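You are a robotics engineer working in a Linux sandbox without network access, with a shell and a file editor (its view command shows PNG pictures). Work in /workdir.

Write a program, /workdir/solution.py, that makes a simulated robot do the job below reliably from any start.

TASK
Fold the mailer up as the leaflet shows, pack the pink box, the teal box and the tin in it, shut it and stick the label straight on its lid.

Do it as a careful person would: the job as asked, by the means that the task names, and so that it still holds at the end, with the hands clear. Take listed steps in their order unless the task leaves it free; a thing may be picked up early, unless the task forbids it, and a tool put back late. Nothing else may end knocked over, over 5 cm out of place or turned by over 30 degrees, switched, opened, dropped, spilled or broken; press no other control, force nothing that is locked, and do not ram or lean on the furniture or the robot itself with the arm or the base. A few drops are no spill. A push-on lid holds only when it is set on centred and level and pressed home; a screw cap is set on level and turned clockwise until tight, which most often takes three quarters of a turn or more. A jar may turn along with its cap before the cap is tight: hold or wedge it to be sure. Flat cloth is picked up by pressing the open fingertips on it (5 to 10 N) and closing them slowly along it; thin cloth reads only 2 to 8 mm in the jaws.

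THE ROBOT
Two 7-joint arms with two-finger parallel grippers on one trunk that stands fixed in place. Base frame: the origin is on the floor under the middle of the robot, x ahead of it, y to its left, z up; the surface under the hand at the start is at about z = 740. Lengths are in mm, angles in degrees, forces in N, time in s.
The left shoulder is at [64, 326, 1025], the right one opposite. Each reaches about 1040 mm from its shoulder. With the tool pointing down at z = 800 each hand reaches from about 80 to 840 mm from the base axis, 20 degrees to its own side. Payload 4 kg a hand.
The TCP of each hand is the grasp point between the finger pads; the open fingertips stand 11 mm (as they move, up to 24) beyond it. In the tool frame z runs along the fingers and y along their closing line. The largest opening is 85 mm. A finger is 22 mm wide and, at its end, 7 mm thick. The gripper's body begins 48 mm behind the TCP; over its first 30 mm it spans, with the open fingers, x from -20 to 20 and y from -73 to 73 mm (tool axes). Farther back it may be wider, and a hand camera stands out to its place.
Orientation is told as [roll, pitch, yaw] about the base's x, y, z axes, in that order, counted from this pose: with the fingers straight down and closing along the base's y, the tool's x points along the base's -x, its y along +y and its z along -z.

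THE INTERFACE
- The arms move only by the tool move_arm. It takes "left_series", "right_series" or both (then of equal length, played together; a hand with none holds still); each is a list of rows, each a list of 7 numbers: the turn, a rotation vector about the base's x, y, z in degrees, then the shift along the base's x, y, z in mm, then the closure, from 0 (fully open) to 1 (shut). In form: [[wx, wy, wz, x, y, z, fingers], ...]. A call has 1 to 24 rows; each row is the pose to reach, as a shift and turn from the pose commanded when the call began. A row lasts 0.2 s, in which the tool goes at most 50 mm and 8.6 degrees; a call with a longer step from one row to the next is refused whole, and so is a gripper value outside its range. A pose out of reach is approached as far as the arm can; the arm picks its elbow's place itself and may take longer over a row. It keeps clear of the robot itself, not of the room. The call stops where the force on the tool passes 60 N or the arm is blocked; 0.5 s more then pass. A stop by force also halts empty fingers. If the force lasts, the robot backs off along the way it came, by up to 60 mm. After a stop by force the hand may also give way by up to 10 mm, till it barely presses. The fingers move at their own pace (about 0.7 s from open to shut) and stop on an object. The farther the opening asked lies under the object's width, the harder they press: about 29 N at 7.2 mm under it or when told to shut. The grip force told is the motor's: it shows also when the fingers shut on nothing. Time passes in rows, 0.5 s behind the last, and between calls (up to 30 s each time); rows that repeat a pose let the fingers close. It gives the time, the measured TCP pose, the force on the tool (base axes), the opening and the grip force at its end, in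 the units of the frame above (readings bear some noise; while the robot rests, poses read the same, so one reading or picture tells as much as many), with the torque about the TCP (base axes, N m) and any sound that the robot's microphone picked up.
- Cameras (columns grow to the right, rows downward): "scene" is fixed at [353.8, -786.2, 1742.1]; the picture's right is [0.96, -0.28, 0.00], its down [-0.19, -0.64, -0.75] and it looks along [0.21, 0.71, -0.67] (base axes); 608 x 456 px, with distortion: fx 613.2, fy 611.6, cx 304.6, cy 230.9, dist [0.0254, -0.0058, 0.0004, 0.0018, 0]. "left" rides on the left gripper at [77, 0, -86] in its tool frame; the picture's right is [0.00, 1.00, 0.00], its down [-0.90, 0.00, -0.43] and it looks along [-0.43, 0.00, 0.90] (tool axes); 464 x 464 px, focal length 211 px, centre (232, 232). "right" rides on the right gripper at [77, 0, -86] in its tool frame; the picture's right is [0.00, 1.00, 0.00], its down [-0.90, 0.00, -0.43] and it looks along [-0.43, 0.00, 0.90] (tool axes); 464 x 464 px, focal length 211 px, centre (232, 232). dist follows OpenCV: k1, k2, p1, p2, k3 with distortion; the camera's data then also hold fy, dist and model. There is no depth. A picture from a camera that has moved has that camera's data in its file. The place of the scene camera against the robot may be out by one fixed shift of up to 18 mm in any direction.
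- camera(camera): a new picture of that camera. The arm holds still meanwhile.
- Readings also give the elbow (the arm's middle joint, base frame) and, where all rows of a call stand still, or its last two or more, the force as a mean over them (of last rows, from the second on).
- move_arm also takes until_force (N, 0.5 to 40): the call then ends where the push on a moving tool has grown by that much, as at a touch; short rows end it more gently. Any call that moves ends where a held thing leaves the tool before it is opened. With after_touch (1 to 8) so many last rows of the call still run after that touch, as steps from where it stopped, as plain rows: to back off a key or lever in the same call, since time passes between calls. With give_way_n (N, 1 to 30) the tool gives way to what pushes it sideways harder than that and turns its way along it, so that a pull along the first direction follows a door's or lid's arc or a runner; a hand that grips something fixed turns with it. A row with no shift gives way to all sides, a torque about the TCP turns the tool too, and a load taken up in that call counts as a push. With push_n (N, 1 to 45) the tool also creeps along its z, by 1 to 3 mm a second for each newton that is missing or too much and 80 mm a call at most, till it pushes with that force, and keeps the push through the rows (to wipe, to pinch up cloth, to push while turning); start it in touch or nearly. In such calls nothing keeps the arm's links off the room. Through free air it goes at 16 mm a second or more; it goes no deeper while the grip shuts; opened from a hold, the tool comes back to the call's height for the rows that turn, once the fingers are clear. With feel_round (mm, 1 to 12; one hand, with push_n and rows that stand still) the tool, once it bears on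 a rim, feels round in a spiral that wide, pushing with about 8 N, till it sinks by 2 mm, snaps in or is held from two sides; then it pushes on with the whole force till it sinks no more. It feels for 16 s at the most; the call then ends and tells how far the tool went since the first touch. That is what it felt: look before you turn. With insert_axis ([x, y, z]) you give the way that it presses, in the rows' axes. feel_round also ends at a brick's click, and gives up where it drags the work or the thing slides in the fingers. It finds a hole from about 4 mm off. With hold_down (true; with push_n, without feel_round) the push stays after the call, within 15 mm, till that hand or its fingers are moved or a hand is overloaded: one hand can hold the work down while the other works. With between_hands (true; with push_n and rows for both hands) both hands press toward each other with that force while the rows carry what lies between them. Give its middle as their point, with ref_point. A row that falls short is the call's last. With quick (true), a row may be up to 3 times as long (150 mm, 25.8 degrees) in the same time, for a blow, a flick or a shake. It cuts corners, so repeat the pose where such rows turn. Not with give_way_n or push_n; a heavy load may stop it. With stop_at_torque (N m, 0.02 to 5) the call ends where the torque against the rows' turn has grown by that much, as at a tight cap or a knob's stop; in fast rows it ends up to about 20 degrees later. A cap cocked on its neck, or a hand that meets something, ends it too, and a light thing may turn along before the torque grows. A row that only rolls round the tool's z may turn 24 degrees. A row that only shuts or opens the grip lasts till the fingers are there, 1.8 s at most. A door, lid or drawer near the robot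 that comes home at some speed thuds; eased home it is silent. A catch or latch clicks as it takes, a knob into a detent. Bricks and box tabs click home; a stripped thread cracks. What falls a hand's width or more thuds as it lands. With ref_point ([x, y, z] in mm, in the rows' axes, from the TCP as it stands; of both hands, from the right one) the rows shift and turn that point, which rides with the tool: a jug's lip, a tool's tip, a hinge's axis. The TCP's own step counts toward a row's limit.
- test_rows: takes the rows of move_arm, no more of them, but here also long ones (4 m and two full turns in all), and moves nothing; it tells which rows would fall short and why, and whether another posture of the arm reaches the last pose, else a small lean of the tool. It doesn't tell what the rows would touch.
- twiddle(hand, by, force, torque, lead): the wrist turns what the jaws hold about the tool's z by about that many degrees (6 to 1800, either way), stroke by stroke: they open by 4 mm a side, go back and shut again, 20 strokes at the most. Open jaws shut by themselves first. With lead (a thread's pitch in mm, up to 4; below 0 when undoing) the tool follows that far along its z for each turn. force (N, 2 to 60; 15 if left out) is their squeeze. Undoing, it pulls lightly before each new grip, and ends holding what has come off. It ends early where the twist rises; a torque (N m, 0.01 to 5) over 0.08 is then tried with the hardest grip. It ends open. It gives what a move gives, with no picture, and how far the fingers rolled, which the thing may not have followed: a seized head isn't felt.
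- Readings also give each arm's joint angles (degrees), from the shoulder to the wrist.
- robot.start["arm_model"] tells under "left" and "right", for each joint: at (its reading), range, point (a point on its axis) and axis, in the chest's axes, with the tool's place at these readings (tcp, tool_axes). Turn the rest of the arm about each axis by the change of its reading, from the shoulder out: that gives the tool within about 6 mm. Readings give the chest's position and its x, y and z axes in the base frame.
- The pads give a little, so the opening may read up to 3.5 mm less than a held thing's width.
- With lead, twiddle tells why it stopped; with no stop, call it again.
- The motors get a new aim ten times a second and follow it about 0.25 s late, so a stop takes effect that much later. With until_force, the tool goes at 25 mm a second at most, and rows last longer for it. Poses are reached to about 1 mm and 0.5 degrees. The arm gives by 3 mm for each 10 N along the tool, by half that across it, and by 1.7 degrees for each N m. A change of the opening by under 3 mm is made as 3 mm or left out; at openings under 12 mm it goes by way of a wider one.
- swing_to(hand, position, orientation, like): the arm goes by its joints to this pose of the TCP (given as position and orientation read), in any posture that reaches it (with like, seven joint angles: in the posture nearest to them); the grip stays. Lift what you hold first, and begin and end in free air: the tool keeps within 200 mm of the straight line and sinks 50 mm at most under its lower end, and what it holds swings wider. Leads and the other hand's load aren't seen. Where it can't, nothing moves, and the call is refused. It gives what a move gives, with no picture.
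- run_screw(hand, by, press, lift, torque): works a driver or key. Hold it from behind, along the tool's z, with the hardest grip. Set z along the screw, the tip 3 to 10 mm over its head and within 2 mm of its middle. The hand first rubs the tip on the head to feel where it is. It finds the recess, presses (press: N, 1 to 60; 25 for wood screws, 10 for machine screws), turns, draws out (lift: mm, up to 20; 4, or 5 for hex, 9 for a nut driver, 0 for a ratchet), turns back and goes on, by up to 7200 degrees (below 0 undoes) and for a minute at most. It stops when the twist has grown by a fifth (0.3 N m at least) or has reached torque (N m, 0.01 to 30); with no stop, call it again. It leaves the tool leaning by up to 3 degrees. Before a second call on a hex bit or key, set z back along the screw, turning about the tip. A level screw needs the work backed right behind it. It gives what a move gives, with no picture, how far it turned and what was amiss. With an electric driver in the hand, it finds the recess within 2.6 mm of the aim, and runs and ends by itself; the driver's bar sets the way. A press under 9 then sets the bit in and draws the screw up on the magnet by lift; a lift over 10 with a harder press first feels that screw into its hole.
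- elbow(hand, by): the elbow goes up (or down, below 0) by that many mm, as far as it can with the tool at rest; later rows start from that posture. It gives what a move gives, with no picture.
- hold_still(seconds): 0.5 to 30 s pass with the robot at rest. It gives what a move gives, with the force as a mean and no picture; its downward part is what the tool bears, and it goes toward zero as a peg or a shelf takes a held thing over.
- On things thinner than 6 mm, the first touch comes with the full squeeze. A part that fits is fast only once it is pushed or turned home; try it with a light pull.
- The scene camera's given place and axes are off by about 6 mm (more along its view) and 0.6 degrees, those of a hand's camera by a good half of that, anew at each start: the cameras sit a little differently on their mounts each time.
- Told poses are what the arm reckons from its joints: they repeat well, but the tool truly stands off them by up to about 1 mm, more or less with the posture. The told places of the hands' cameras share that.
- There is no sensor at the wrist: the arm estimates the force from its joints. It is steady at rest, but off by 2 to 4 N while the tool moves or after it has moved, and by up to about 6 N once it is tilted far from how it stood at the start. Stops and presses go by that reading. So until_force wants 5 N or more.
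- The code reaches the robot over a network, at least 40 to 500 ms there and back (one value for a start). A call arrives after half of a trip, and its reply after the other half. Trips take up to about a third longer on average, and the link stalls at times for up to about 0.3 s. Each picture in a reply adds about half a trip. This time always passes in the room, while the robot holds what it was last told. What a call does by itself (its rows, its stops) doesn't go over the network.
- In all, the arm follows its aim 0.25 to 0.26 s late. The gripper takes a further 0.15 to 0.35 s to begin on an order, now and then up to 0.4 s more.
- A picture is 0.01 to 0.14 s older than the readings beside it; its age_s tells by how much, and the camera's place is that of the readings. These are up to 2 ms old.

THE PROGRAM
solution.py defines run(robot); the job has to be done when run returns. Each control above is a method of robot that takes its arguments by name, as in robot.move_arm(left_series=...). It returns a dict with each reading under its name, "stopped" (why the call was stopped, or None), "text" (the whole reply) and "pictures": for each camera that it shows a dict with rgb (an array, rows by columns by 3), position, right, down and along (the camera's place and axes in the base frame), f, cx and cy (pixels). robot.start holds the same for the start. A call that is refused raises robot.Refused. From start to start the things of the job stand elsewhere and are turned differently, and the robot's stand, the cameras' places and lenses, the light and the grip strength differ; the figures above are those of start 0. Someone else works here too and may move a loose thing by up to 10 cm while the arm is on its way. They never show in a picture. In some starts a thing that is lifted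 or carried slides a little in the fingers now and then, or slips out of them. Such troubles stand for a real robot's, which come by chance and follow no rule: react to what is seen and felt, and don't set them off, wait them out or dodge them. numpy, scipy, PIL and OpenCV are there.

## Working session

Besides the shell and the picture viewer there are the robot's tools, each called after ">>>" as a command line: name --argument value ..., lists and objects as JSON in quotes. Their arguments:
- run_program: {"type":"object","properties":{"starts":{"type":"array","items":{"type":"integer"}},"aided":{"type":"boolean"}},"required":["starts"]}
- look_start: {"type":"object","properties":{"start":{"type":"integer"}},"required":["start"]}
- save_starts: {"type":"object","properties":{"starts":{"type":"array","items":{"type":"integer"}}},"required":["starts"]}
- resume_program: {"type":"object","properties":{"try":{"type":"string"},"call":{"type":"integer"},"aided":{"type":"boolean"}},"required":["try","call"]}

Start 0 reads:
t: 0.0
left_position: [459.1, 291.1, 1033.2]
left_orientation: [0.0, -0.1, 0.0]
left_contact_force: [0.0, 0.0, 0.0]
left_ft_torque: [0.0, 0.0, 0.0]
left_finger_gap: 85.1
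left_grasp_force: 0.2
left_joint angles: [132.9, -46.9, 80.2, 94.7, 46.3, 93.8, 126.9]
left_elbow: [273.8, 545.1, 1317.0]
right_position: [452.3, -84.2, 1068.5]
right_orientation: [0.0, 0.1, -0.1]
right_contact_force: [0.0, 0.0, 0.0]
right_ft_torque: [0.0, 0.0, 0.0]
right_finger_gap: 85.1
right_grasp_force: 0.1
right_joint angles: [19.2, 22.5, -19.6, 75.5, 7.4, 83.3, 141.5]
right_elbow: [212.1, -283.1, 1414.3]
chest position: [0.1, -0.1, 1024.9]
chest axes: [[1.0, -0.0002, 0.0], [0.0002, 1.0, 0.0], [0.0, 0.0, 1.0]]
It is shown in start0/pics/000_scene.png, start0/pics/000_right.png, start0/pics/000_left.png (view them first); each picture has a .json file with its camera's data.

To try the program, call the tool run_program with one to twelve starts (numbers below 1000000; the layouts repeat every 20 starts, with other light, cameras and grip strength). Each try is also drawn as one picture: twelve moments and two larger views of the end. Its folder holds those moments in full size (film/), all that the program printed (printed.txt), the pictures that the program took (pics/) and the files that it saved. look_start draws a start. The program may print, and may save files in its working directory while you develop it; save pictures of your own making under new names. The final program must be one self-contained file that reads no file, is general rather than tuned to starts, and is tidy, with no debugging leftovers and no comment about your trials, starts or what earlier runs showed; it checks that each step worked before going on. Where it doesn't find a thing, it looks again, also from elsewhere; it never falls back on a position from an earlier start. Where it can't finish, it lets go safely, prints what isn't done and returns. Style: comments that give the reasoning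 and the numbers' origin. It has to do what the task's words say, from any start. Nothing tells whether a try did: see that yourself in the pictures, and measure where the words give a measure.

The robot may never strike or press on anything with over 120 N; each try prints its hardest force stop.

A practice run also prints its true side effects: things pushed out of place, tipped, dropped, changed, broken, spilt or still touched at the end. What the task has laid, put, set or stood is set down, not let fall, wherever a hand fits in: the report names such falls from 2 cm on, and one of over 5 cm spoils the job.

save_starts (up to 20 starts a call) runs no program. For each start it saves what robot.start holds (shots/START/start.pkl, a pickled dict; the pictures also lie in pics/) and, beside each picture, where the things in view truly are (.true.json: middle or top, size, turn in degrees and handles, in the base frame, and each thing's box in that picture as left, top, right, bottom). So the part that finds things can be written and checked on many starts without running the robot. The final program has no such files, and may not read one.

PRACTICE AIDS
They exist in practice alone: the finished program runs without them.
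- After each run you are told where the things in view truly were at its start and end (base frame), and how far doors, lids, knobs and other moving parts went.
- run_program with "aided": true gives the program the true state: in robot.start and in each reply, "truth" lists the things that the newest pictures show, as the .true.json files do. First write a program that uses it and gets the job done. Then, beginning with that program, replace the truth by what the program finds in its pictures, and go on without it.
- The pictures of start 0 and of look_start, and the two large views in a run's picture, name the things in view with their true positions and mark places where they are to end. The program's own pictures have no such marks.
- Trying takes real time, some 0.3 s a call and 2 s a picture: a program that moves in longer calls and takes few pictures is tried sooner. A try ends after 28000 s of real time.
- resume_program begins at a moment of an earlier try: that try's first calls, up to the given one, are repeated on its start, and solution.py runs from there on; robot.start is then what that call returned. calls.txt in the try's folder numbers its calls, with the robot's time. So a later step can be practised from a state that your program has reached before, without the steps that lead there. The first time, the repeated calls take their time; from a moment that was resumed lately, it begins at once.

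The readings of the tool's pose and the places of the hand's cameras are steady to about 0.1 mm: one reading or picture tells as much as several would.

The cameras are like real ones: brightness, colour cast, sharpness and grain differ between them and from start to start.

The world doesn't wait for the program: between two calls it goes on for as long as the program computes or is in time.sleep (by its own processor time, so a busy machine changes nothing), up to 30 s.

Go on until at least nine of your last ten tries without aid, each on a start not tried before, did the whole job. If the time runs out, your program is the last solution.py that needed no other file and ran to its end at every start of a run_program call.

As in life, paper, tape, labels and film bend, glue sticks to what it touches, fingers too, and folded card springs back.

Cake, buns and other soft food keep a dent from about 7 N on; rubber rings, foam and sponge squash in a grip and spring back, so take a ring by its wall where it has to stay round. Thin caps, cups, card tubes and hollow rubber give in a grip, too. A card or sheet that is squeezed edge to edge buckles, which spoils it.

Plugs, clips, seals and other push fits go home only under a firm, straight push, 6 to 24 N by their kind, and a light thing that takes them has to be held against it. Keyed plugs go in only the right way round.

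```bash
cd /workdir; ls -laR . | head -50; cat start0/pics/*.json; nproc; free -g; python3 -c "import cv2, numpy, scipy, sys; print(cv2.__version__, numpy.__version__, scipy.__version__, sys.version)"
```

```text
.:
total 16
drwxr-xr-x  4 agent agent 4096 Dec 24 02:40 .
drwxr-xr-x 22 root  root  4096 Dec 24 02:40 ..
drwxr-xr-x  2 agent agent 4096 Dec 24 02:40 pics
drwxr-xr-x  3 agent agent 4096 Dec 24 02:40 start0

./pics:
total 8
drwxr-xr-x 2 agent agent 4096 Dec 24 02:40 .
drwxr-xr-x 4 agent agent 4096 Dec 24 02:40 ..

./start0:
total 12
drwxr-xr-x 3 agent agent 4096 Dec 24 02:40 .
drwxr-xr-x 4 agent agent 4096 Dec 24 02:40 ..
drwxr-xr-x 2 agent agent 4096 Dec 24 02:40 pics

./start0/pics:
total 936
drwxr-xr-x 2 agent agent   4096 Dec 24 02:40 .
drwxr-xr-x 3 agent agent   4096 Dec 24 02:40 ..
-rw-r--r-- 1 agent agent    192 Jan  1  1970 000_left.json
-rw-r--r-- 1 agent agent 300604 Jan  1  1970 000_left.png
-rw-r--r-- 1 agent agent    193 Jan  1  1970 000_right.json
-rw-r--r-- 1 agent agent 260111 Jan  1  1970 000_right.png
-rw-r--r-- 1 agent agent    275 Jan  1  1970 000_scene.json
-rw-r--r-- 1 agent agent 369925 Jan  1  1970 000_scene.png
{"position": [382.5, 290.2, 1117.7], "right": [-0.0012, 1.0, -0.0001], "down": [0.903, 0.0012, 0.4297], "along": [0.4297, 0.0005, -0.903], "f": 210.9, "cx": 232.0, "cy": 232.0, "age_s": 0.031}{"position": [376.2, -83.6, 1154.6], "right": [0.0009, 1.0, -0.0001], "down": [0.904, -0.0008, 0.4275], "along": [0.4275, -0.0004, -0.904], "f": 210.9, "cx": 232.0, "cy": 232.0, "age_s": 0.029}{"position": [353.8, -786.2, 1742.1], "right": [0.9588, -0.2842, 0.0], "down": [-0.1895, -0.6392, -0.7453], "along": [0.2118, 0.7146, -0.6667], "f": 613.2, "cx": 304.6, "cy": 230.9, "fy": 611.6, "dist": [0.0254, -0.0058, 0.0004, 0.0018, 0], "model": "radial",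 "age_s": 0.103}2
               total        used        free      shared  buff/cache   available
Mem:               3           0           3           0           0           3
Swap:              0           0           0
4.12.0 2.3.5 1.16.1 3.13.15 (main, Aug  5 2026, 12:25:43) [GCC 15.3.0]
```

View /workdir/start0/pics/000_scene.png

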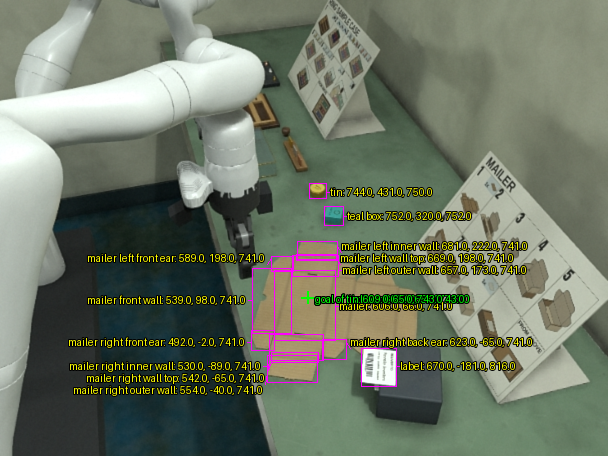

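View /workdir/start0/pics/000_right.png

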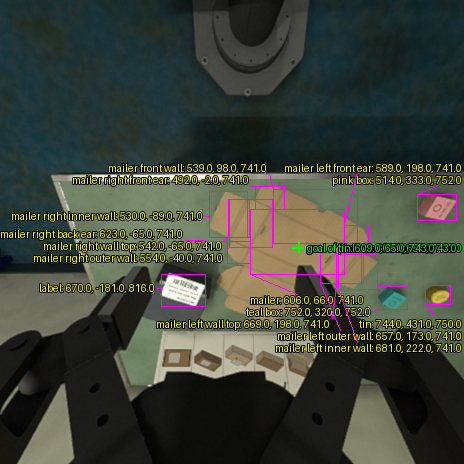

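View /workdir/start0/pics/000_left.png

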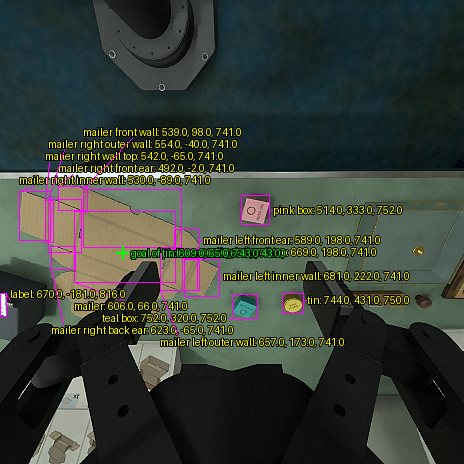

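>>> save_starts --starts '[0,1,2,3,4,5,6,7,8,9,10,11,12,13,14,15,16,17,18,19]'

```text
shots/0: start.pkl, pics/000_scene.true.json, pics/000_right.true.json, pics/000_left.true.json
shots/1: start.pkl, pics/000_scene.true.json, pics/000_right.true.json, pics/000_left.true.json
shots/2: start.pkl, pics/000_scene.true.json, pics/000_right.true.json, pics/000_left.true.json
shots/3: start.pkl, pics/000_scene.true.json, pics/000_right.true.json, pics/000_left.true.json
shots/4: start.pkl, pics/000_scene.true.json, pics/000_right.true.json, pics/000_left.true.json
shots/5: start.pkl, pics/000_scene.true.json, pics/000_right.true.json, pics/000_left.true.json
shots/6: start.pkl, pics/000_scene.true.json, pics/000_right.true.json, pics/000_left.true.json
shots/7: start.pkl, pics/000_scene.true.json, pics/000_right.true.json, pics/000_left.true.json
shots/8: start.pkl, pics/000_scene.true.json, pics/000_right.true.json, pics/000_left.true.json
shots/9: start.pkl, pics/000_scene.true.json, pics/000_right.true.json, pics/000_left.true.json
shots/10: start.pkl, pics/000_scene.true.json, pics/000_right.true.json, pics/000_left.true.json
shots/11: start.pkl, pics/000_scene.true.json, pics/000_right.true.json, pics/000_left.true.json
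shots/12: start.pkl, pics/000_scene.true.json, pics/000_right.true.json, pics/000_left.true.json
shots/13: start.pkl, pics/000_scene.true.json, pics/000_right.true.json, pics/000_left.true.json
shots/14: start.pkl, pics/000_scene.true.json, pics/000_right.true.json, pics/000_left.true.json
shots/15: start.pkl, pics/000_scene.true.json, pics/000_right.true.json, pics/000_left.true.json
shots/16: start.pkl, pics/000_scene.true.json, pics/000_right.true.json, pics/000_left.true.json
shots/17: start.pkl, pics/000_scene.true.json, pics/000_right.true.json, pics/000_left.true.json
shots/18: start.pkl, pics/000_scene.true.json, pics/000_right.true.json, pics/000_left.true.json
shots/19: start.pkl, pics/000_scene.true.json, pics/000_right.true.json, pics/000_left.true.json
```

```bash
cd /workdir; ls shots/0 shots/0/pics; cat shots/0/pics/000_scene.true.json; echo; cat shots/0/pics/000_left.true.json; python3 -c "
import pickle
s=pickle.load(open('shots/0/start.pkl','rb'))
for k,v in s.items():
    if k!='pictures': print(k, repr(v))
print({k:{kk:(vv if kk!='rgb' else vv.shape) for kk,vv in v.items()} for k,v in s['pictures'].items()})
"
```

```text
shots/0:
pics
start.pkl

shots/0/pics:
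000_left.json
000_left.png
000_left.true.json
000_right.json
000_right.png
000_right.true.json
000_scene.json
000_scene.png
000_scene.true.json
{"time_s": 0.0, "things": [{"name": "mailer", "centre": [606.0, 66.0, 741.0], "size": [186.0, 99.0, 3.0], "yaw": -116.0, "tilt": 0, "foot_top_z": [740.0, 743.0], "box": [274, 270, 335, 340]}, {"name": "pink box", "centre": [514.0, 333.0, 752.0], "size": [42.0, 42.0, 24.0], "yaw": 168.0, "tilt": 0, "foot_top_z": [740.0, 764.0]}, {"name": "mailer inside", "top": [609.0, 65.0, 743.0], "size": [142.0, 72.0], "yaw": -116.0}, {"name": "teal box", "centre": [752.0, 320.0, 752.0], "size": [42.0, 42.0, 24.0], "yaw": -117.0, "tilt": 0, "foot_top_z": [740.0, 764.0], "box": [324, 206, 343, 225]}, {"name": "tin", "centre": [744.0, 431.0, 750.0], "size": [44.0, 44.0, 21.0], "yaw": 116.0, "tilt": 0, "foot_top_z": [740.0, 761.0], "box": [309, 183, 326, 198]}, {"name": "label", "centre": [670.0, -181.0, 816.0], "size": [76.0, 60.0, 0.0], "yaw": -114.0, "tilt": 0, "foot_top_z": [815.0, 816.0], "box": [361, 348, 396, 386]}, {"name": "mailer left front ear", "centre": [589.0, 198.0, 741.0], "handles": [[599.0, 211.0, 741.0]], "moves": "turns", "axis": [0.9, -0.43, 0.0], "pivot": [577.0, 180.0, 741.0], "now": -0.0, "shut_open": [90.0, 0.0], "box": [271, 256, 293, 271]}, {"name": "mailer right inner wall", "centre": [530.0, -89.0, 741.0], "handles": [[523.0, -104.0, 741.0]], "moves": "turns", "axis": [-0.9, 0.43, 0.0], "pivot": [541.0, -68.0, 741.0], "now": 0.0, "shut_open": [90.0, 0.0], "box": [267, 355, 317, 382]}, {"name": "mailer right front ear", "centre": [492.0, -2.0, 741.0], "handles": [[488.0, -19.0, 741.0]], "moves": "turns", "axis": [-0.9, 0.43, 0.0], "pivot": [499.0, 18.0, 741.0], "now": -0.0, "shut_open": [90.0, 0.0], "box": [251, 330, 274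, 350]}, {"name": "mailer right wall top", "centre": [542.0, -65.0, 741.0], "moves": "turns", "axis": [-0.9, 0.43, 0.0], "pivot": [544.0, -62.0, 741.0], "now": 0.0, "shut_open": [90.0, 0.0], "box": [271, 352, 318, 362]}, {"name": "mailer right outer wall", "centre": [554.0, -40.0, 741.0], "moves": "turns", "axis": [-0.9, 0.43, 0.0], "pivot": [565.0, -18.0, 741.0], "now": -0.0, "shut_open": [90.0, 0.0], "box": [269, 334, 323, 360]}, {"name": "mailer front wall", "centre": [539.0, 98.0, 741.0], "moves": "turns", "axis": [0.43, 0.9, 0.0], "pivot": [561.0, 88.0, 741.0], "now": 0.0, "shut_open": [90.0, 0.0], "box": [252, 268, 291, 333]}, {"name": "mailer right back ear", "centre": [623.0, -65.0, 741.0], "handles": [[612.0, -78.0, 741.0]], "moves": "turns", "axis": [-0.9, 0.43, 0.0], "pivot": [634.0, -47.0, 741.0], "now": 0.0, "shut_open": [90.0, 0.0], "box": [322, 339, 346, 359]}, {"name": "mailer left wall top", "centre": [669.0, 198.0, 741.0], "moves": "turns", "axis": [0.9, -0.43, 0.0], "pivot": [668.0, 194.0, 741.0], "now": 0.0, "shut_open": [90.0, 0.0], "box": [296, 254, 336, 260]}, {"name": "mailer left outer wall", "centre": [657.0, 173.0, 741.0], "moves": "turns", "axis": [0.9, -0.43, 0.0], "pivot": [646.0, 150.0, 741.0], "now": -0.0, "shut_open": [90.0, 0.0], "box": [292, 255, 338, 276]}, {"name": "mailer left inner wall", "centre": [681.0, 222.0, 741.0], "handles": [[688.0, 237.0, 741.0]], "moves": "turns", "axis": [0.9, -0.43, 0.0], "pivot": [670.0, 201.0, 741.0], "now": 0.0, "shut_open": [90.0, 0.0], "box": [297, 241, 337, 259]}]}
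{"time_s": 0.0, "things": [{"name": "mailer", "centre": [606.0, 66.0, 741.0], "size": [186.0, 99.0, 3.0], "yaw": -116.0, "tilt": 0, "foot_top_z": [740.0, 743.0], "box": [74, 211, 175, 282]}, {"name": "pink box", "centre": [514.0, 333.0, 752.0], "size": [42.0, 42.0, 24.0], "yaw": 168.0, "tilt": 0, "foot_top_z": [740.0, 764.0], "box": [241, 195, 269, 224]}, {"name": "mailer inside", "top": [609.0, 65.0, 743.0], "size": [142.0, 72.0], "yaw": -116.0}, {"name": "teal box", "centre": [752.0, 320.0, 752.0], "size": [42.0, 42.0, 24.0], "yaw": -117.0, "tilt": 0, "foot_top_z": [740.0, 764.0], "box": [233, 294, 257, 318]}, {"name": "tin", "centre": [744.0, 431.0, 750.0], "size": [44.0, 44.0, 21.0], "yaw": 116.0, "tilt": 0, "foot_top_z": [740.0, 761.0], "box": [282, 293, 303, 313]}, {"name": "label", "centre": [670.0, -181.0, 816.0], "size": [76.0, 60.0, 0.0], "yaw": -114.0, "tilt": 0, "foot_top_z": [815.0, 816.0], "box": [0, 293, 6, 316]}, {"name": "mailer left front ear", "centre": [589.0, 198.0, 741.0], "handles": [[599.0, 211.0, 741.0]], "moves": "turns", "axis": [0.9, -0.43, 0.0], "pivot": [577.0, 180.0, 741.0], "now": -0.0, "shut_open": [90.0, 0.0], "box": [174, 229, 199, 254]}, {"name": "mailer right inner wall", "centre": [530.0, -89.0, 741.0], "handles": [[523.0, -104.0, 741.0]], "moves": "turns", "axis": [-0.9, 0.43, 0.0], "pivot": [541.0, -68.0, 741.0], "now": 0.0, "shut_open": [90.0, 0.0], "box": [19, 191, 50, 240]}, {"name": "mailer right front ear", "centre": [492.0, -2.0, 741.0], "handles": [[488.0, -19.0, 741.0]], "moves": "turns", "axis": [-0.9, 0.43, 0.0], "pivot": [499.0, 18.0, 741.0], "now": -0.0, "shut_open": [90.0, 0.0], "box": [58, 186, 87, 210]}, {"name": "mailer right wall top", "centre": [542.0, -65.0, 741.0], "moves": "turns", "axis": [-0.9, 0.43, 0.0], "pivot":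 [544.0, -62.0, 741.0], "now": 0.0, "shut_open": [90.0, 0.0], "box": [45, 200, 53, 242]}, {"name": "mailer right outer wall", "centre": [554.0, -40.0, 741.0], "moves": "turns", "axis": [-0.9, 0.43, 0.0], "pivot": [565.0, -18.0, 741.0], "now": -0.0, "shut_open": [90.0, 0.0], "box": [48, 199, 81, 252]}, {"name": "mailer front wall", "centre": [539.0, 98.0, 741.0], "moves": "turns", "axis": [0.43, 0.9, 0.0], "pivot": [561.0, 88.0, 741.0], "now": 0.0, "shut_open": [90.0, 0.0], "box": [83, 189, 181, 247]}, {"name": "mailer right back ear", "centre": [623.0, -65.0, 741.0], "handles": [[612.0, -78.0, 741.0]], "moves": "turns", "axis": [-0.9, 0.43, 0.0], "pivot": [634.0, -47.0, 741.0], "now": 0.0, "shut_open": [90.0, 0.0], "box": [51, 246, 75, 269]}, {"name": "mailer left wall top", "centre": [669.0, 198.0, 741.0], "moves": "turns", "axis": [0.9, -0.43, 0.0], "pivot": [668.0, 194.0, 741.0], "now": 0.0, "shut_open": [90.0, 0.0], "box": [182, 258, 199, 290]}, {"name": "mailer left outer wall", "centre": [657.0, 173.0, 741.0], "moves": "turns", "axis": [0.9, -0.43, 0.0], "pivot": [646.0, 150.0, 741.0], "now": -0.0, "shut_open": [90.0, 0.0], "box": [160, 248, 197, 290]}, {"name": "mailer left inner wall", "centre": [681.0, 222.0, 741.0], "handles": [[688.0, 237.0, 741.0]], "moves": "turns", "axis": [0.9, -0.43, 0.0], "pivot": [670.0, 201.0, 741.0], "now": 0.0, "shut_open": [90.0, 0.0], "box": [184, 259, 219, 296]}]}stopped None
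text 't: 0.0\nleft_position: [459.1, 291.1, 1033.2]\nleft_orientation: [0.0, -0.1, 0.0]\nleft_contact_force: [0.0, 0.0, 0.0]\nleft_ft_torque: [0.0, 0.0, 0.0]\nleft_finger_gap: 85.1\nleft_grasp_force: 0.2\nleft_joint angles: [132.9, -46.9, 80.2, 94.7, 46.3, 93.8, 126.9]\nleft_elbow: [273.8, 545.1, 1317.0]\nright_position: [452.3, -84.2, 1068.5]\nright_orientation: [0.0, 0.1, -0.1]\nright_contact_force: [0.0, 0.0, 0.0]\nright_ft_torque: [0.0, 0.0, 0.0]\nright_finger_gap: 85.1\nright_grasp_force: 0.1\nright_joint angles: [19.2, 22.5, -19.6, 75.5, 7.4, 83.3, 141.5]\nright_elbow: [212.1, -283.1, 1414.3]\nchest position: [0.1, -0.1, 1024.9]\nchest axes: [[1.0, -0.0002, 0.0], [0.0002, 1.0, 0.0], [0.0, 0.0, 1.0]]'
t 0.0
left_position [459.1, 291.1, 1033.2]
left_orientation [0.0, -0.1, 0.0]
left_contact_force [0.0, 0.0, 0.0]
left_ft_torque [0.0, 0.0, 0.0]
left_finger_gap 85.1
left_grasp_force 0.2
left_joint angles [132.9, -46.9, 80.2, 94.7, 46.3, 93.8, 126.9]
left_elbow [273.8, 545.1, 1317.0]
right_position [452.3, -84.2, 1068.5]
right_orientation [0.0, 0.1, -0.1]
right_contact_force [0.0, 0.0, 0.0]
right_ft_torque [0.0, 0.0, 0.0]
right_finger_gap 85.1
right_grasp_force 0.1
right_joint angles [19.2, 22.5, -19.6, 75.5, 7.4, 83.3, 141.5]
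right_elbow [212.1, -283.1, 1414.3]
chest position [0.1, -0.1, 1024.9]
chest axes [[1.0, -0.0002, 0.0], [0.0002, 1.0, 0.0], [0.0, 0.0, 1.0]]
arm_model {'left': {'at': [132.94, -46.94, 80.18, 94.73, 46.25, 93.85, 126.88], 'range': [[-175.0, 175.0], [-126.0, 126.0], [-175.0, 175.0], [2.0, 145.0], [-175.0, 175.0], [-117.0, 117.0], [-175.0, 175.0]], 'point': [[60.0, 330.0, -128.4], [63.9, 326.3, 0.0], [173.3, 434.5, 143.6], [274.3, 544.7, 291.9], [395.4, 375.9, 310.6], [458.7, 291.3, 317.8], [458.8, 291.2, 150.3]], 'axis': [[0.0, 0.0, -1.0], [0.7321, -0.6812, 0.0], [0.4978, 0.5349, 0.6827], [0.5832, 0.3763, -0.72], [0.5988, -0.798, 0.0679], [0.7998, 0.6002, 0.0011], [0.0014, 0.0, -1.0]], 'slides': [False, False, False, False, False, False, False], 'tcp': [459.0, 291.2, 8.3], 'tool_axes': [[-1.0, -0.0001, -0.0014], [-0.0001, 1.0, 0.0], [0.0014, 0.0, -1.0]]}, 'right': {'at': [19.24, 22.48, -19.64, 75.54, 7.4, 83.28, 141.55], 'range': [[-175.0, 175.0], [-126.0, 126.0], [-175.0, 175.0], [2.0, 145.0], [-175.0, 175.0], [-117.0, 117.0], [-175.0, 175.0]], 'point': [[60.0, -330.0, -128.4], [61.8, -335.1, 0.0], [139.8, -314.6, 194.4], [212.0, -283.0, 389.6], [370.4, -149.5, 365.8], [452.7, -84.1, 353.3], [452.4, -84.0, 185.8]], 'axis': [[0.0, 0.0, 1.0], [-0.3296, 0.9441, 0.0], [-0.3611, -0.1261, -0.924], [-0.6036, 0.7869, 0.1285], [-0.7785, -0.6164, 0.1181], [-0.6207, 0.784, 0.0007], [0.0013, 0.0002, 1.0]], 'slides': [False, False, False, False, False, False, False], 'tcp': [452.2, -84.0, 43.8], 'tool_axes': [[-1.0, 0.0015, 0.0013], [0.0015, 1.0, -0.0002], [-0.0013, -0.0002, -1.0]]}}
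{'scene': {'position': array([ 353.8, -786.2, 1742.1]), 'right': array([ 0.9588, -0.2842,  0.    ]), 'down': array([-0.1895, -0.6392, -0.7453]), 'along': array([ 0.2118,  0.7146, -0.6667]), 'f': 613.2, 'cx': 304.6, 'cy': 230.9, 'fy': 611.6, 'dist': array([ 0.0254, -0.0058,  0.0004,  0.0018,  0.    ]), 'model': 'radial', 'age_s': 0.103, 'rgb': (456, 608, 3)}, 'right': {'position': array([ 376.2,  -83.6, 1154.6]), 'right': array([ 9.e-04,  1.e+00, -1.e-04]), 'down': array([ 9.040e-01, -8.000e-04,  4.275e-01]), 'along': array([ 4.275e-01, -4.000e-04, -9.040e-01]), 'f': 210.9, 'cx': 232.0, 'cy': 232.0, 'age_s': 0.029, 'rgb': (464, 464, 3)}, 'left': {'position': array([ 382.5,  290.2, 1117.7]), 'right': array([-1.2e-03,  1.0e+00, -1.0e-04]), 'down': array([0.903 , 0.0012, 0.4297]), 'along': array([ 4.297e-01,  5.000e-04, -9.030e-01]), 'f': 210.9, 'cx': 232.0, 'cy': 232.0, 'age_s': 0.031, 'rgb': (464, 464, 3)}}
```

```bash
cd /workdir; mkdir -p v; cat > mont.py <<'E'
import sys
from PIL import Image, ImageDraw
def mont(files, out, cols, scale=1.0, labels=None):
    ims=[Image.open(f).convert('RGB') if isinstance(f,str) else f for f in files]
    ims=[i.resize((int(i.width*scale),int(i.height*scale)),Image.LANCZOS) for i in ims]
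    w=max(i.width for i in ims); h=max(i.height for i in ims)
    rows=(len(ims)+cols-1)//cols
    M=Image.new('RGB',(w*cols,h*rows))
    d=ImageDraw.Draw(M)
    for k,i in enumerate(ims):
        M.paste(i,((k%cols)*w,(k//cols)*h))
        t=labels[k] if labels else (files[k][-28:] if isinstance(files[k],str) else str(k))
        d.text(((k%cols)*w+3,(k//cols)*h+3),t,fill=(255,255,0))
    M.save(out)
if __name__=='__main__':
    mont(sys.argv[4:],sys.argv[1],int(sys.argv[2]),float(sys.argv[3]))
E
python3 mont.py v/a.png 3 1 shots/{0,1,2,3,4,5,6,7,8}/pics/000_scene.png
python3 - <<'E'
import json,pickle
for s in range(20):
    T={}
    for c in ['scene','left','right']:
        for t in json.load(open(f'shots/{s}/pics/000_{c}.true.json'))['things']:
            T[t['name']]=t
    st=pickle.load(open(f'shots/{s}/start.pkl','rb'))
    print(s, ' | '.join(f"{n}:{[int(x) for x in T[n]['centre']]} {[int(x) for x in T[n]['size']]} {int(T[n]['yaw'])}" for n in ['mailer','label','pink box','teal box','tin'] if n in T), T['mailer inside']['size'], st['pictures']['scene']['position'])
    if s<3: print(list(T))
E
```

```text
0 mailer:[606, 66, 741] [186, 99, 3] -116 | label:[670, -181, 816] [76, 60, 0] -114 | pink box:[514, 333, 752] [42, 42, 24] 168 | teal box:[752, 320, 752] [42, 42, 24] -117 | tin:[744, 431, 750] [44, 44, 21] 116 [142.0, 72.0] [ 353.8 -786.2 1742.1]
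['mailer', 'pink box', 'mailer inside', 'teal box', 'tin', 'label', 'mailer left front ear', 'mailer right inner wall', 'mailer right front ear', 'mailer right wall top', 'mailer right outer wall', 'mailer front wall', 'mailer right back ear', 'mailer left wall top', 'mailer left outer wall', 'mailer left inner wall']
1 mailer:[535, -51, 741] [186, 99, 3] 49 | label:[570, -342, 816] [76, 60, 0] -90 | pink box:[531, 247, 752] [42, 42, 24] -129 | teal box:[380, 207, 752] [42, 42, 24] 8 | tin:[755, 283, 750] [44, 44, 21] -36 [142.0, 72.0] [ 233.9 -607.3 1472.7]
['mailer', 'pink box', 'mailer inside', 'teal box', 'tin', 'label', 'mailer right lid wing', 'mailer left wall top', 'mailer left inner wall', 'mailer left outer wall', 'mailer left back ear', 'mailer left front ear', 'mailer right back ear', 'mailer tuck flap', 'mailer lid', 'mailer left lid wing']
2 mailer:[622, 16, 741] [186, 99, 3] -10 | label:[543, -398, 816] [76, 60, 0] -62 | pink box:[456, 276, 752] [42, 42, 24] -67 | teal box:[755, 316, 752] [42, 42, 24] 1 | tin:[538, 311, 750] [44, 44, 21] 107 [142.0, 72.0] [ 187.4 -677.2 1457.4]
['mailer', 'pink box', 'mailer inside', 'teal box', 'tin', 'label', 'mailer left lid wing', 'clear hood', 'mailer tuck flap', 'mailer left front ear', 'rose gold name plate', 'mailer lid', 'mailer left back ear', 'mailer left wall top', 'mailer left inner wall', 'white gold name plate']
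3 mailer:[622, -18, 741] [186, 99, 3] -62 | label:[684, -298, 816] [76, 60, 0] -76 | pink box:[637, 343, 752] [42, 42, 24] -137 | teal box:[595, 220, 752] [42, 42, 24] 83 | tin:[772, 206, 750] [44, 44, 21] -139 [142.0, 72.0] [ 623.9 -744.6 1385.7]
4 mailer:[565, -38, 741] [186, 99, 3] -178 | label:[569, -350, 816] [76, 60, 0] -126 | pink box:[448, 281, 752] [42, 42, 24] 91 | teal box:[720, 140, 752] [42, 42, 24] 52 | tin:[565, 289, 750] [44, 44, 21] 179 [142.0, 72.0] [-179.4 -884.  2167.5]
5 mailer:[597, 107, 741] [186, 99, 3] -145 | label:[529, -360, 816] [76, 60, 0] -113 | pink box:[592, 330, 752] [42, 42, 24] -145 | teal box:[666, 384, 752] [42, 42, 24] -28 | tin:[482, 245, 750] [44, 44, 21] 82 [142.0, 72.0] [ 504.1  596.9 1555.9]
6 mailer:[663, 52, 741] [186, 99, 3] 107 | label:[730, -201, 816] [76, 60, 0] -99 | pink box:[662, 356, 752] [42, 42, 24] -25 | teal box:[792, 213, 752] [42, 42, 24] 173 | tin:[535, 251, 750] [44, 44, 21] 46 [142.0, 72.0] [ 514.  -642.8 1320.7]
7 mailer:[628, -142, 741] [186, 99, 3] 118 | label:[683, -405, 816] [76, 60, 0] -104 | pink box:[622, 131, 752] [42, 42, 24] -48 | teal box:[519, 205, 752] [42, 42, 24] -46 | tin:[549, 333, 750] [44, 44, 21] -123 [142.0, 72.0] [ 387.8 -695.3 1543.7]
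8 mailer:[496, -62, 741] [186, 99, 3] 39 | label:[625, -394, 816] [76, 60, 0] -59 | pink box:[512, 279, 752] [42, 42, 24] -24 | teal box:[751, 175, 752] [42, 42, 24] -126 | tin:[521, 351, 750] [44, 44, 21] 175 [142.0, 72.0] [ 302.1 -774.1 1370.7]
9 mailer:[627, -57, 741] [186, 99, 3] -85 | label:[741, -336, 816] [76, 60, 0] -104 | pink box:[533, 268, 752] [42, 42, 24] 130 | teal box:[754, 178, 752] [42, 42, 24] -117 | tin:[618, 244, 750] [44, 44, 21] -143 [142.0, 72.0] [ 583.6 -569.6 1571.1]
10 mailer:[628, 147, 741] [186, 99, 3] 61 | label:[744, -327, 816] [76, 60, 0] -88 | pink box:[844, 204, 752] [42, 42, 24] 7 | teal box:[853, 294, 752] [42, 42, 24] -22 | tin:[638, 408, 750] [44, 44, 21] 116 [142.0, 72.0] [ 466.7 -608.7 1516.4]
11 mailer:[609, 4, 741] [186, 99, 3] 141 | label:[641, -356, 816] [76, 60, 0] -55 | pink box:[760, 379, 752] [42, 42, 24] -128 | teal box:[728, 299, 752] [42, 42, 24] -11 | tin:[627, 429, 750] [44, 44, 21] -160 [142.0, 72.0] [ 349.1 -646.5 1443.5]
12 mailer:[585, 36, 741] [186, 99, 3] -120 | label:[476, -314, 816] [76, 60, 0] -121 | pink box:[586, 280, 752] [42, 42, 24] 144 | teal box:[764, 126, 752] [42, 42, 24] -19 | tin:[584, 374, 750] [44, 44, 21] -92 [142.0, 72.0] [  74.7  875.5 1672. ]
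13 mailer:[636, -76, 741] [186, 99, 3] -111 | label:[580, -386, 816] [76, 60, 0] -95 | pink box:[657, 170, 752] [42, 42, 24] -7 | teal box:[722, 283, 752] [42, 42, 24] -92 | tin:[548, 275, 750] [44, 44, 21] 72 [142.0, 72.0] [ 248.4 -587.7 1546.4]
14 mailer:[584, -49, 741] [186, 99, 3] -100 | label:[603, -409, 816] [76, 60, 0] -75 | pink box:[716, 134, 752] [42, 42, 24] -50 | teal box:[654, 346, 752] [42, 42, 24] 8 | tin:[869, 175, 750] [44, 44, 21] 27 [142.0, 72.0] [ 447.2 -799.7 1361.3]
15 mailer:[579, -150, 741] [186, 99, 3] -108 | label:[773, -397, 816] [76, 60, 0] -120 | pink box:[760, 70, 752] [42, 42, 24] -58 | teal box:[834, 167, 752] [42, 42, 24] 173 | tin:[669, 129, 750] [44, 44, 21] 115 [142.0, 72.0] [ 427.9 -832.4 1323.5]
16 mailer:[603, -157, 741] [186, 99, 3] -113 | label:[709, -400, 816] [76, 60, 0] -114 | pink box:[615, 128, 752] [42, 42, 24] 86 | teal box:[767, 229, 752] [42, 42, 24] 98 | tin:[566, 347, 750] [44, 44, 21] 155 [142.0, 72.0] [ 298.4 -706.8 1409.6]
17 mailer:[581, -15, 741] [186, 99, 3] -123 | label:[579, -416, 816] [76, 60, 0] -95 | pink box:[765, 114, 752] [42, 42, 24] -80 | teal box:[520, 228, 752] [42, 42, 24] -139 | tin:[724, 270, 750] [44, 44, 21] 19 [142.0, 72.0] [ 423.  -633.6 1561.8]
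18 mailer:[630, -2, 741] [186, 99, 3] -86 | label:[673, -331, 816] [76, 60, 0] -74 | pink box:[584, 373, 752] [42, 42, 24] -131 | teal box:[775, 326, 752] [42, 42, 24] -16 | tin:[676, 306, 750] [44, 44, 21] -158 [142.0, 72.0] [ 535.1  769.7 1435.6]
19 mailer:[622, -50, 741] [186, 99, 3] -116 | label:[664, -349, 816] [76, 60, 0] -69 | pink box:[642, 189, 752] [42, 42, 24] -85 | teal box:[687, 360, 752] [42, 42, 24] -120 | tin:[738, 207, 750] [44, 44, 21] 164 [142.0, 72.0] [ 514.   622.6 1472.2]
```

View /workdir/v/a.png

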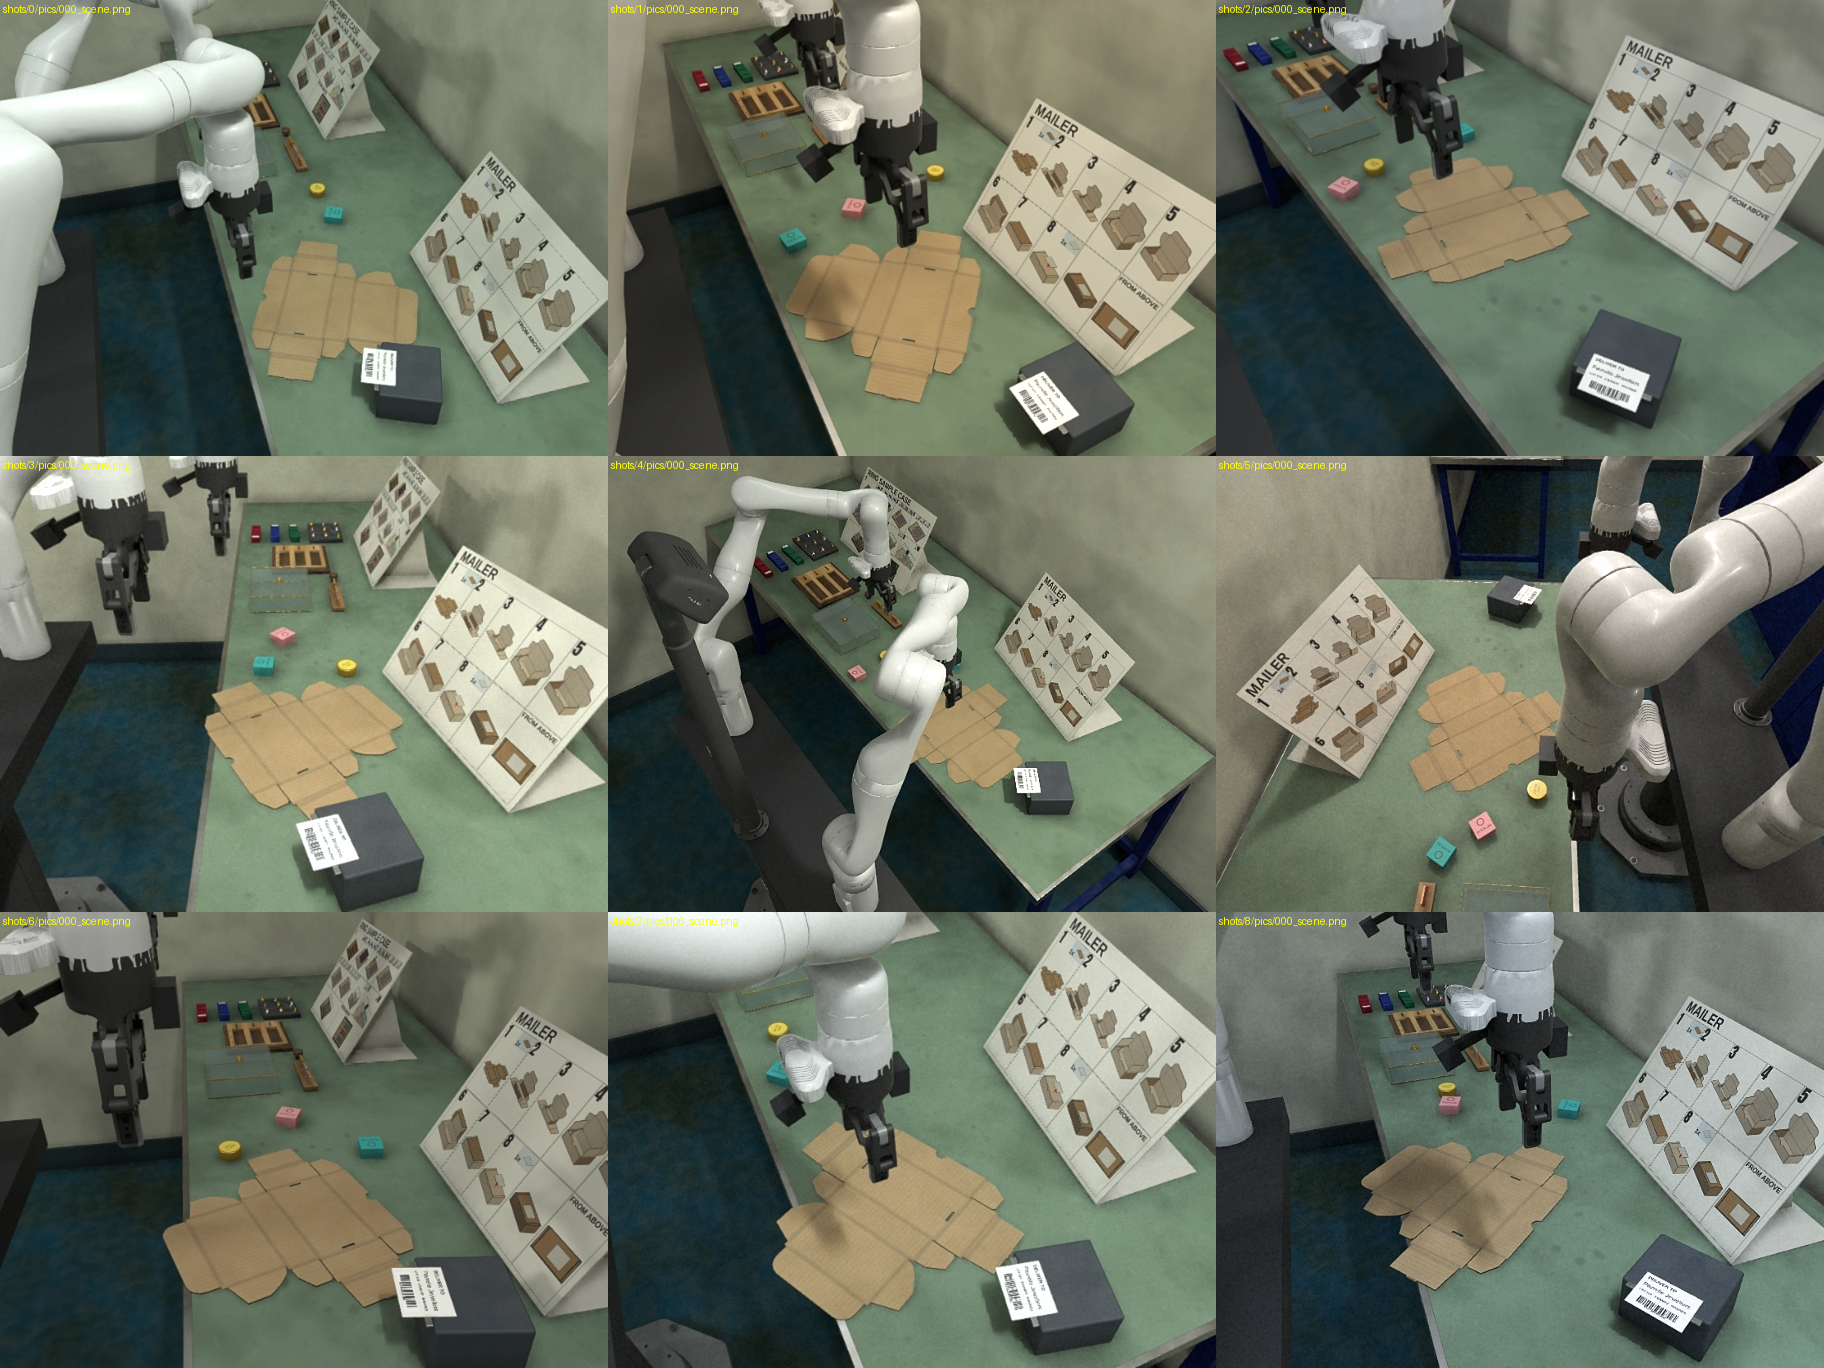

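```bash
cd /workdir; python3 mont.py v/a.png 4 0.8 shots/{9,10,11,12,13,14,15,16,17,18,19}/pics/000_scene.png
python3 - <<'E'
import json,pickle,numpy as np
# collect all parts in mailer frame
from collections import defaultdict
P=defaultdict(list)
for s in range(20):
    T={}
    for c in ['scene','left','right']:
        for t in json.load(open(f'shots/{s}/pics/000_{c}.true.json'))['things']:
            T[t['name']]=t
    m=T['mailer']; a=np.radians(m['yaw']); R=np.array([[np.cos(a),-np.sin(a),0],[np.sin(a),np.cos(a),0],[0,0,1]]); c=np.array(m['centre'])
    for n,t in T.items():
        if n.startswith('mailer ') and 'pivot' in t:
            P[n].append(np.r_[R.T@(np.array(t['centre'])-c),R.T@(np.array(t['pivot'])-c),R.T@np.array(t['axis']), R.T@(np.array(t['handles'][0])-c) if 'handles' in t else [0,0,0], t['now'],t['shut_open']])
        if n=='mailer inside': P[n].append(R.T@(np.array(t['top'])-c))
np.set_printoptions(precision=1,suppress=True,linewidth=200)
for n in sorted(P): print(f'{n:26s}',len(P[n]),np.mean(P[n],0), np.std(P[n],0).max().round(1))
E
```

```text
mailer back wall           11 [ 0.  74.2  0.   0.1 49.3  0.   1.  -0.   0.   0.   0.   0.   0.  90.   0. ] 0.7
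mailer front wall          12 [  0.2 -73.9   0.    0.1 -49.7   0.   -1.    0.    0.    0.    0.    0.    0.   90.    0. ] 0.5
mailer inside              20 [0.1 4.  2. ] 0.4
mailer left back ear       11 [-111.3   72.6    0.   -89.9   74.7    0.     0.     1.     0.  -127.4   68.9    0.     0.    90.     0. ] 0.8
mailer left front ear      15 [-111.1  -72.6    0.   -89.8  -74.9    0.     0.     1.     0.  -127.3  -68.9    0.     0.    90.     0. ] 0.8
mailer left inner wall     14 [-172.9   -0.3    0.  -149.1   -0.1    0.     0.     1.     0.  -189.3   -0.1    0.     0.    90.     0. ] 1.0
mailer left lid wing       7 [ -99.6  147.3    0.   -82.   144.8    0.     0.     1.     0.  -114.4  157.6    0.     0.    90.     0. ] 0.8
mailer left outer wall     10 [-118.    -0.     0.   -93.5   -0.2    0.     0.     1.     0.     0.     0.     0.     0.    90.     0. ] 0.7
mailer left wall top       13 [-145.9   -0.1    0.  -142.3    0.     0.     0.     1.     0.     0.     0.     0.     0.    90.     0. ] 0.8
mailer lid                 7 [  0.2 146.6   0.    0.1  98.6   0.    1.   -0.    0.    0.    0.    0.    0.   90.    0. ] 0.7
mailer right back ear      14 [111.3  72.2   0.   89.9  74.7   0.   -0.   -1.    0.  127.4  68.4   0.    0.   90.    0. ] 0.7
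mailer right front ear     13 [111.2 -72.8   0.   90.  -74.9   0.   -0.   -1.    0.  127.4 -68.9   0.    0.   90.    0. ] 0.8
mailer right inner wall    13 [173.1  -0.    0.  149.4  -0.2   0.   -0.   -1.    0.  189.3  -0.1   0.    0.   90.    0. ] 0.9
mailer right lid wing      12 [ 99.7 147.    0.   82.2 144.6   0.   -0.   -1.    0.  114.5 157.4   0.    0.   90.    0. ] 1.0
mailer right outer wall    15 [118.   -0.1   0.   93.3  -0.1   0.   -0.   -1.    0.    0.    0.    0.    0.   90.    0. ] 0.6
mailer right wall top      13 [146.1  -0.1   0.  142.4  -0.1   0.   -0.   -1.    0.    0.    0.    0.    0.   90.    0. ] 0.8
mailer tuck flap           6 [  0.1 215.3   0.   -0.1 194.1   0.    1.   -0.    0.   -0.1 228.    0.    0.   90.    0. ] 0.8
```

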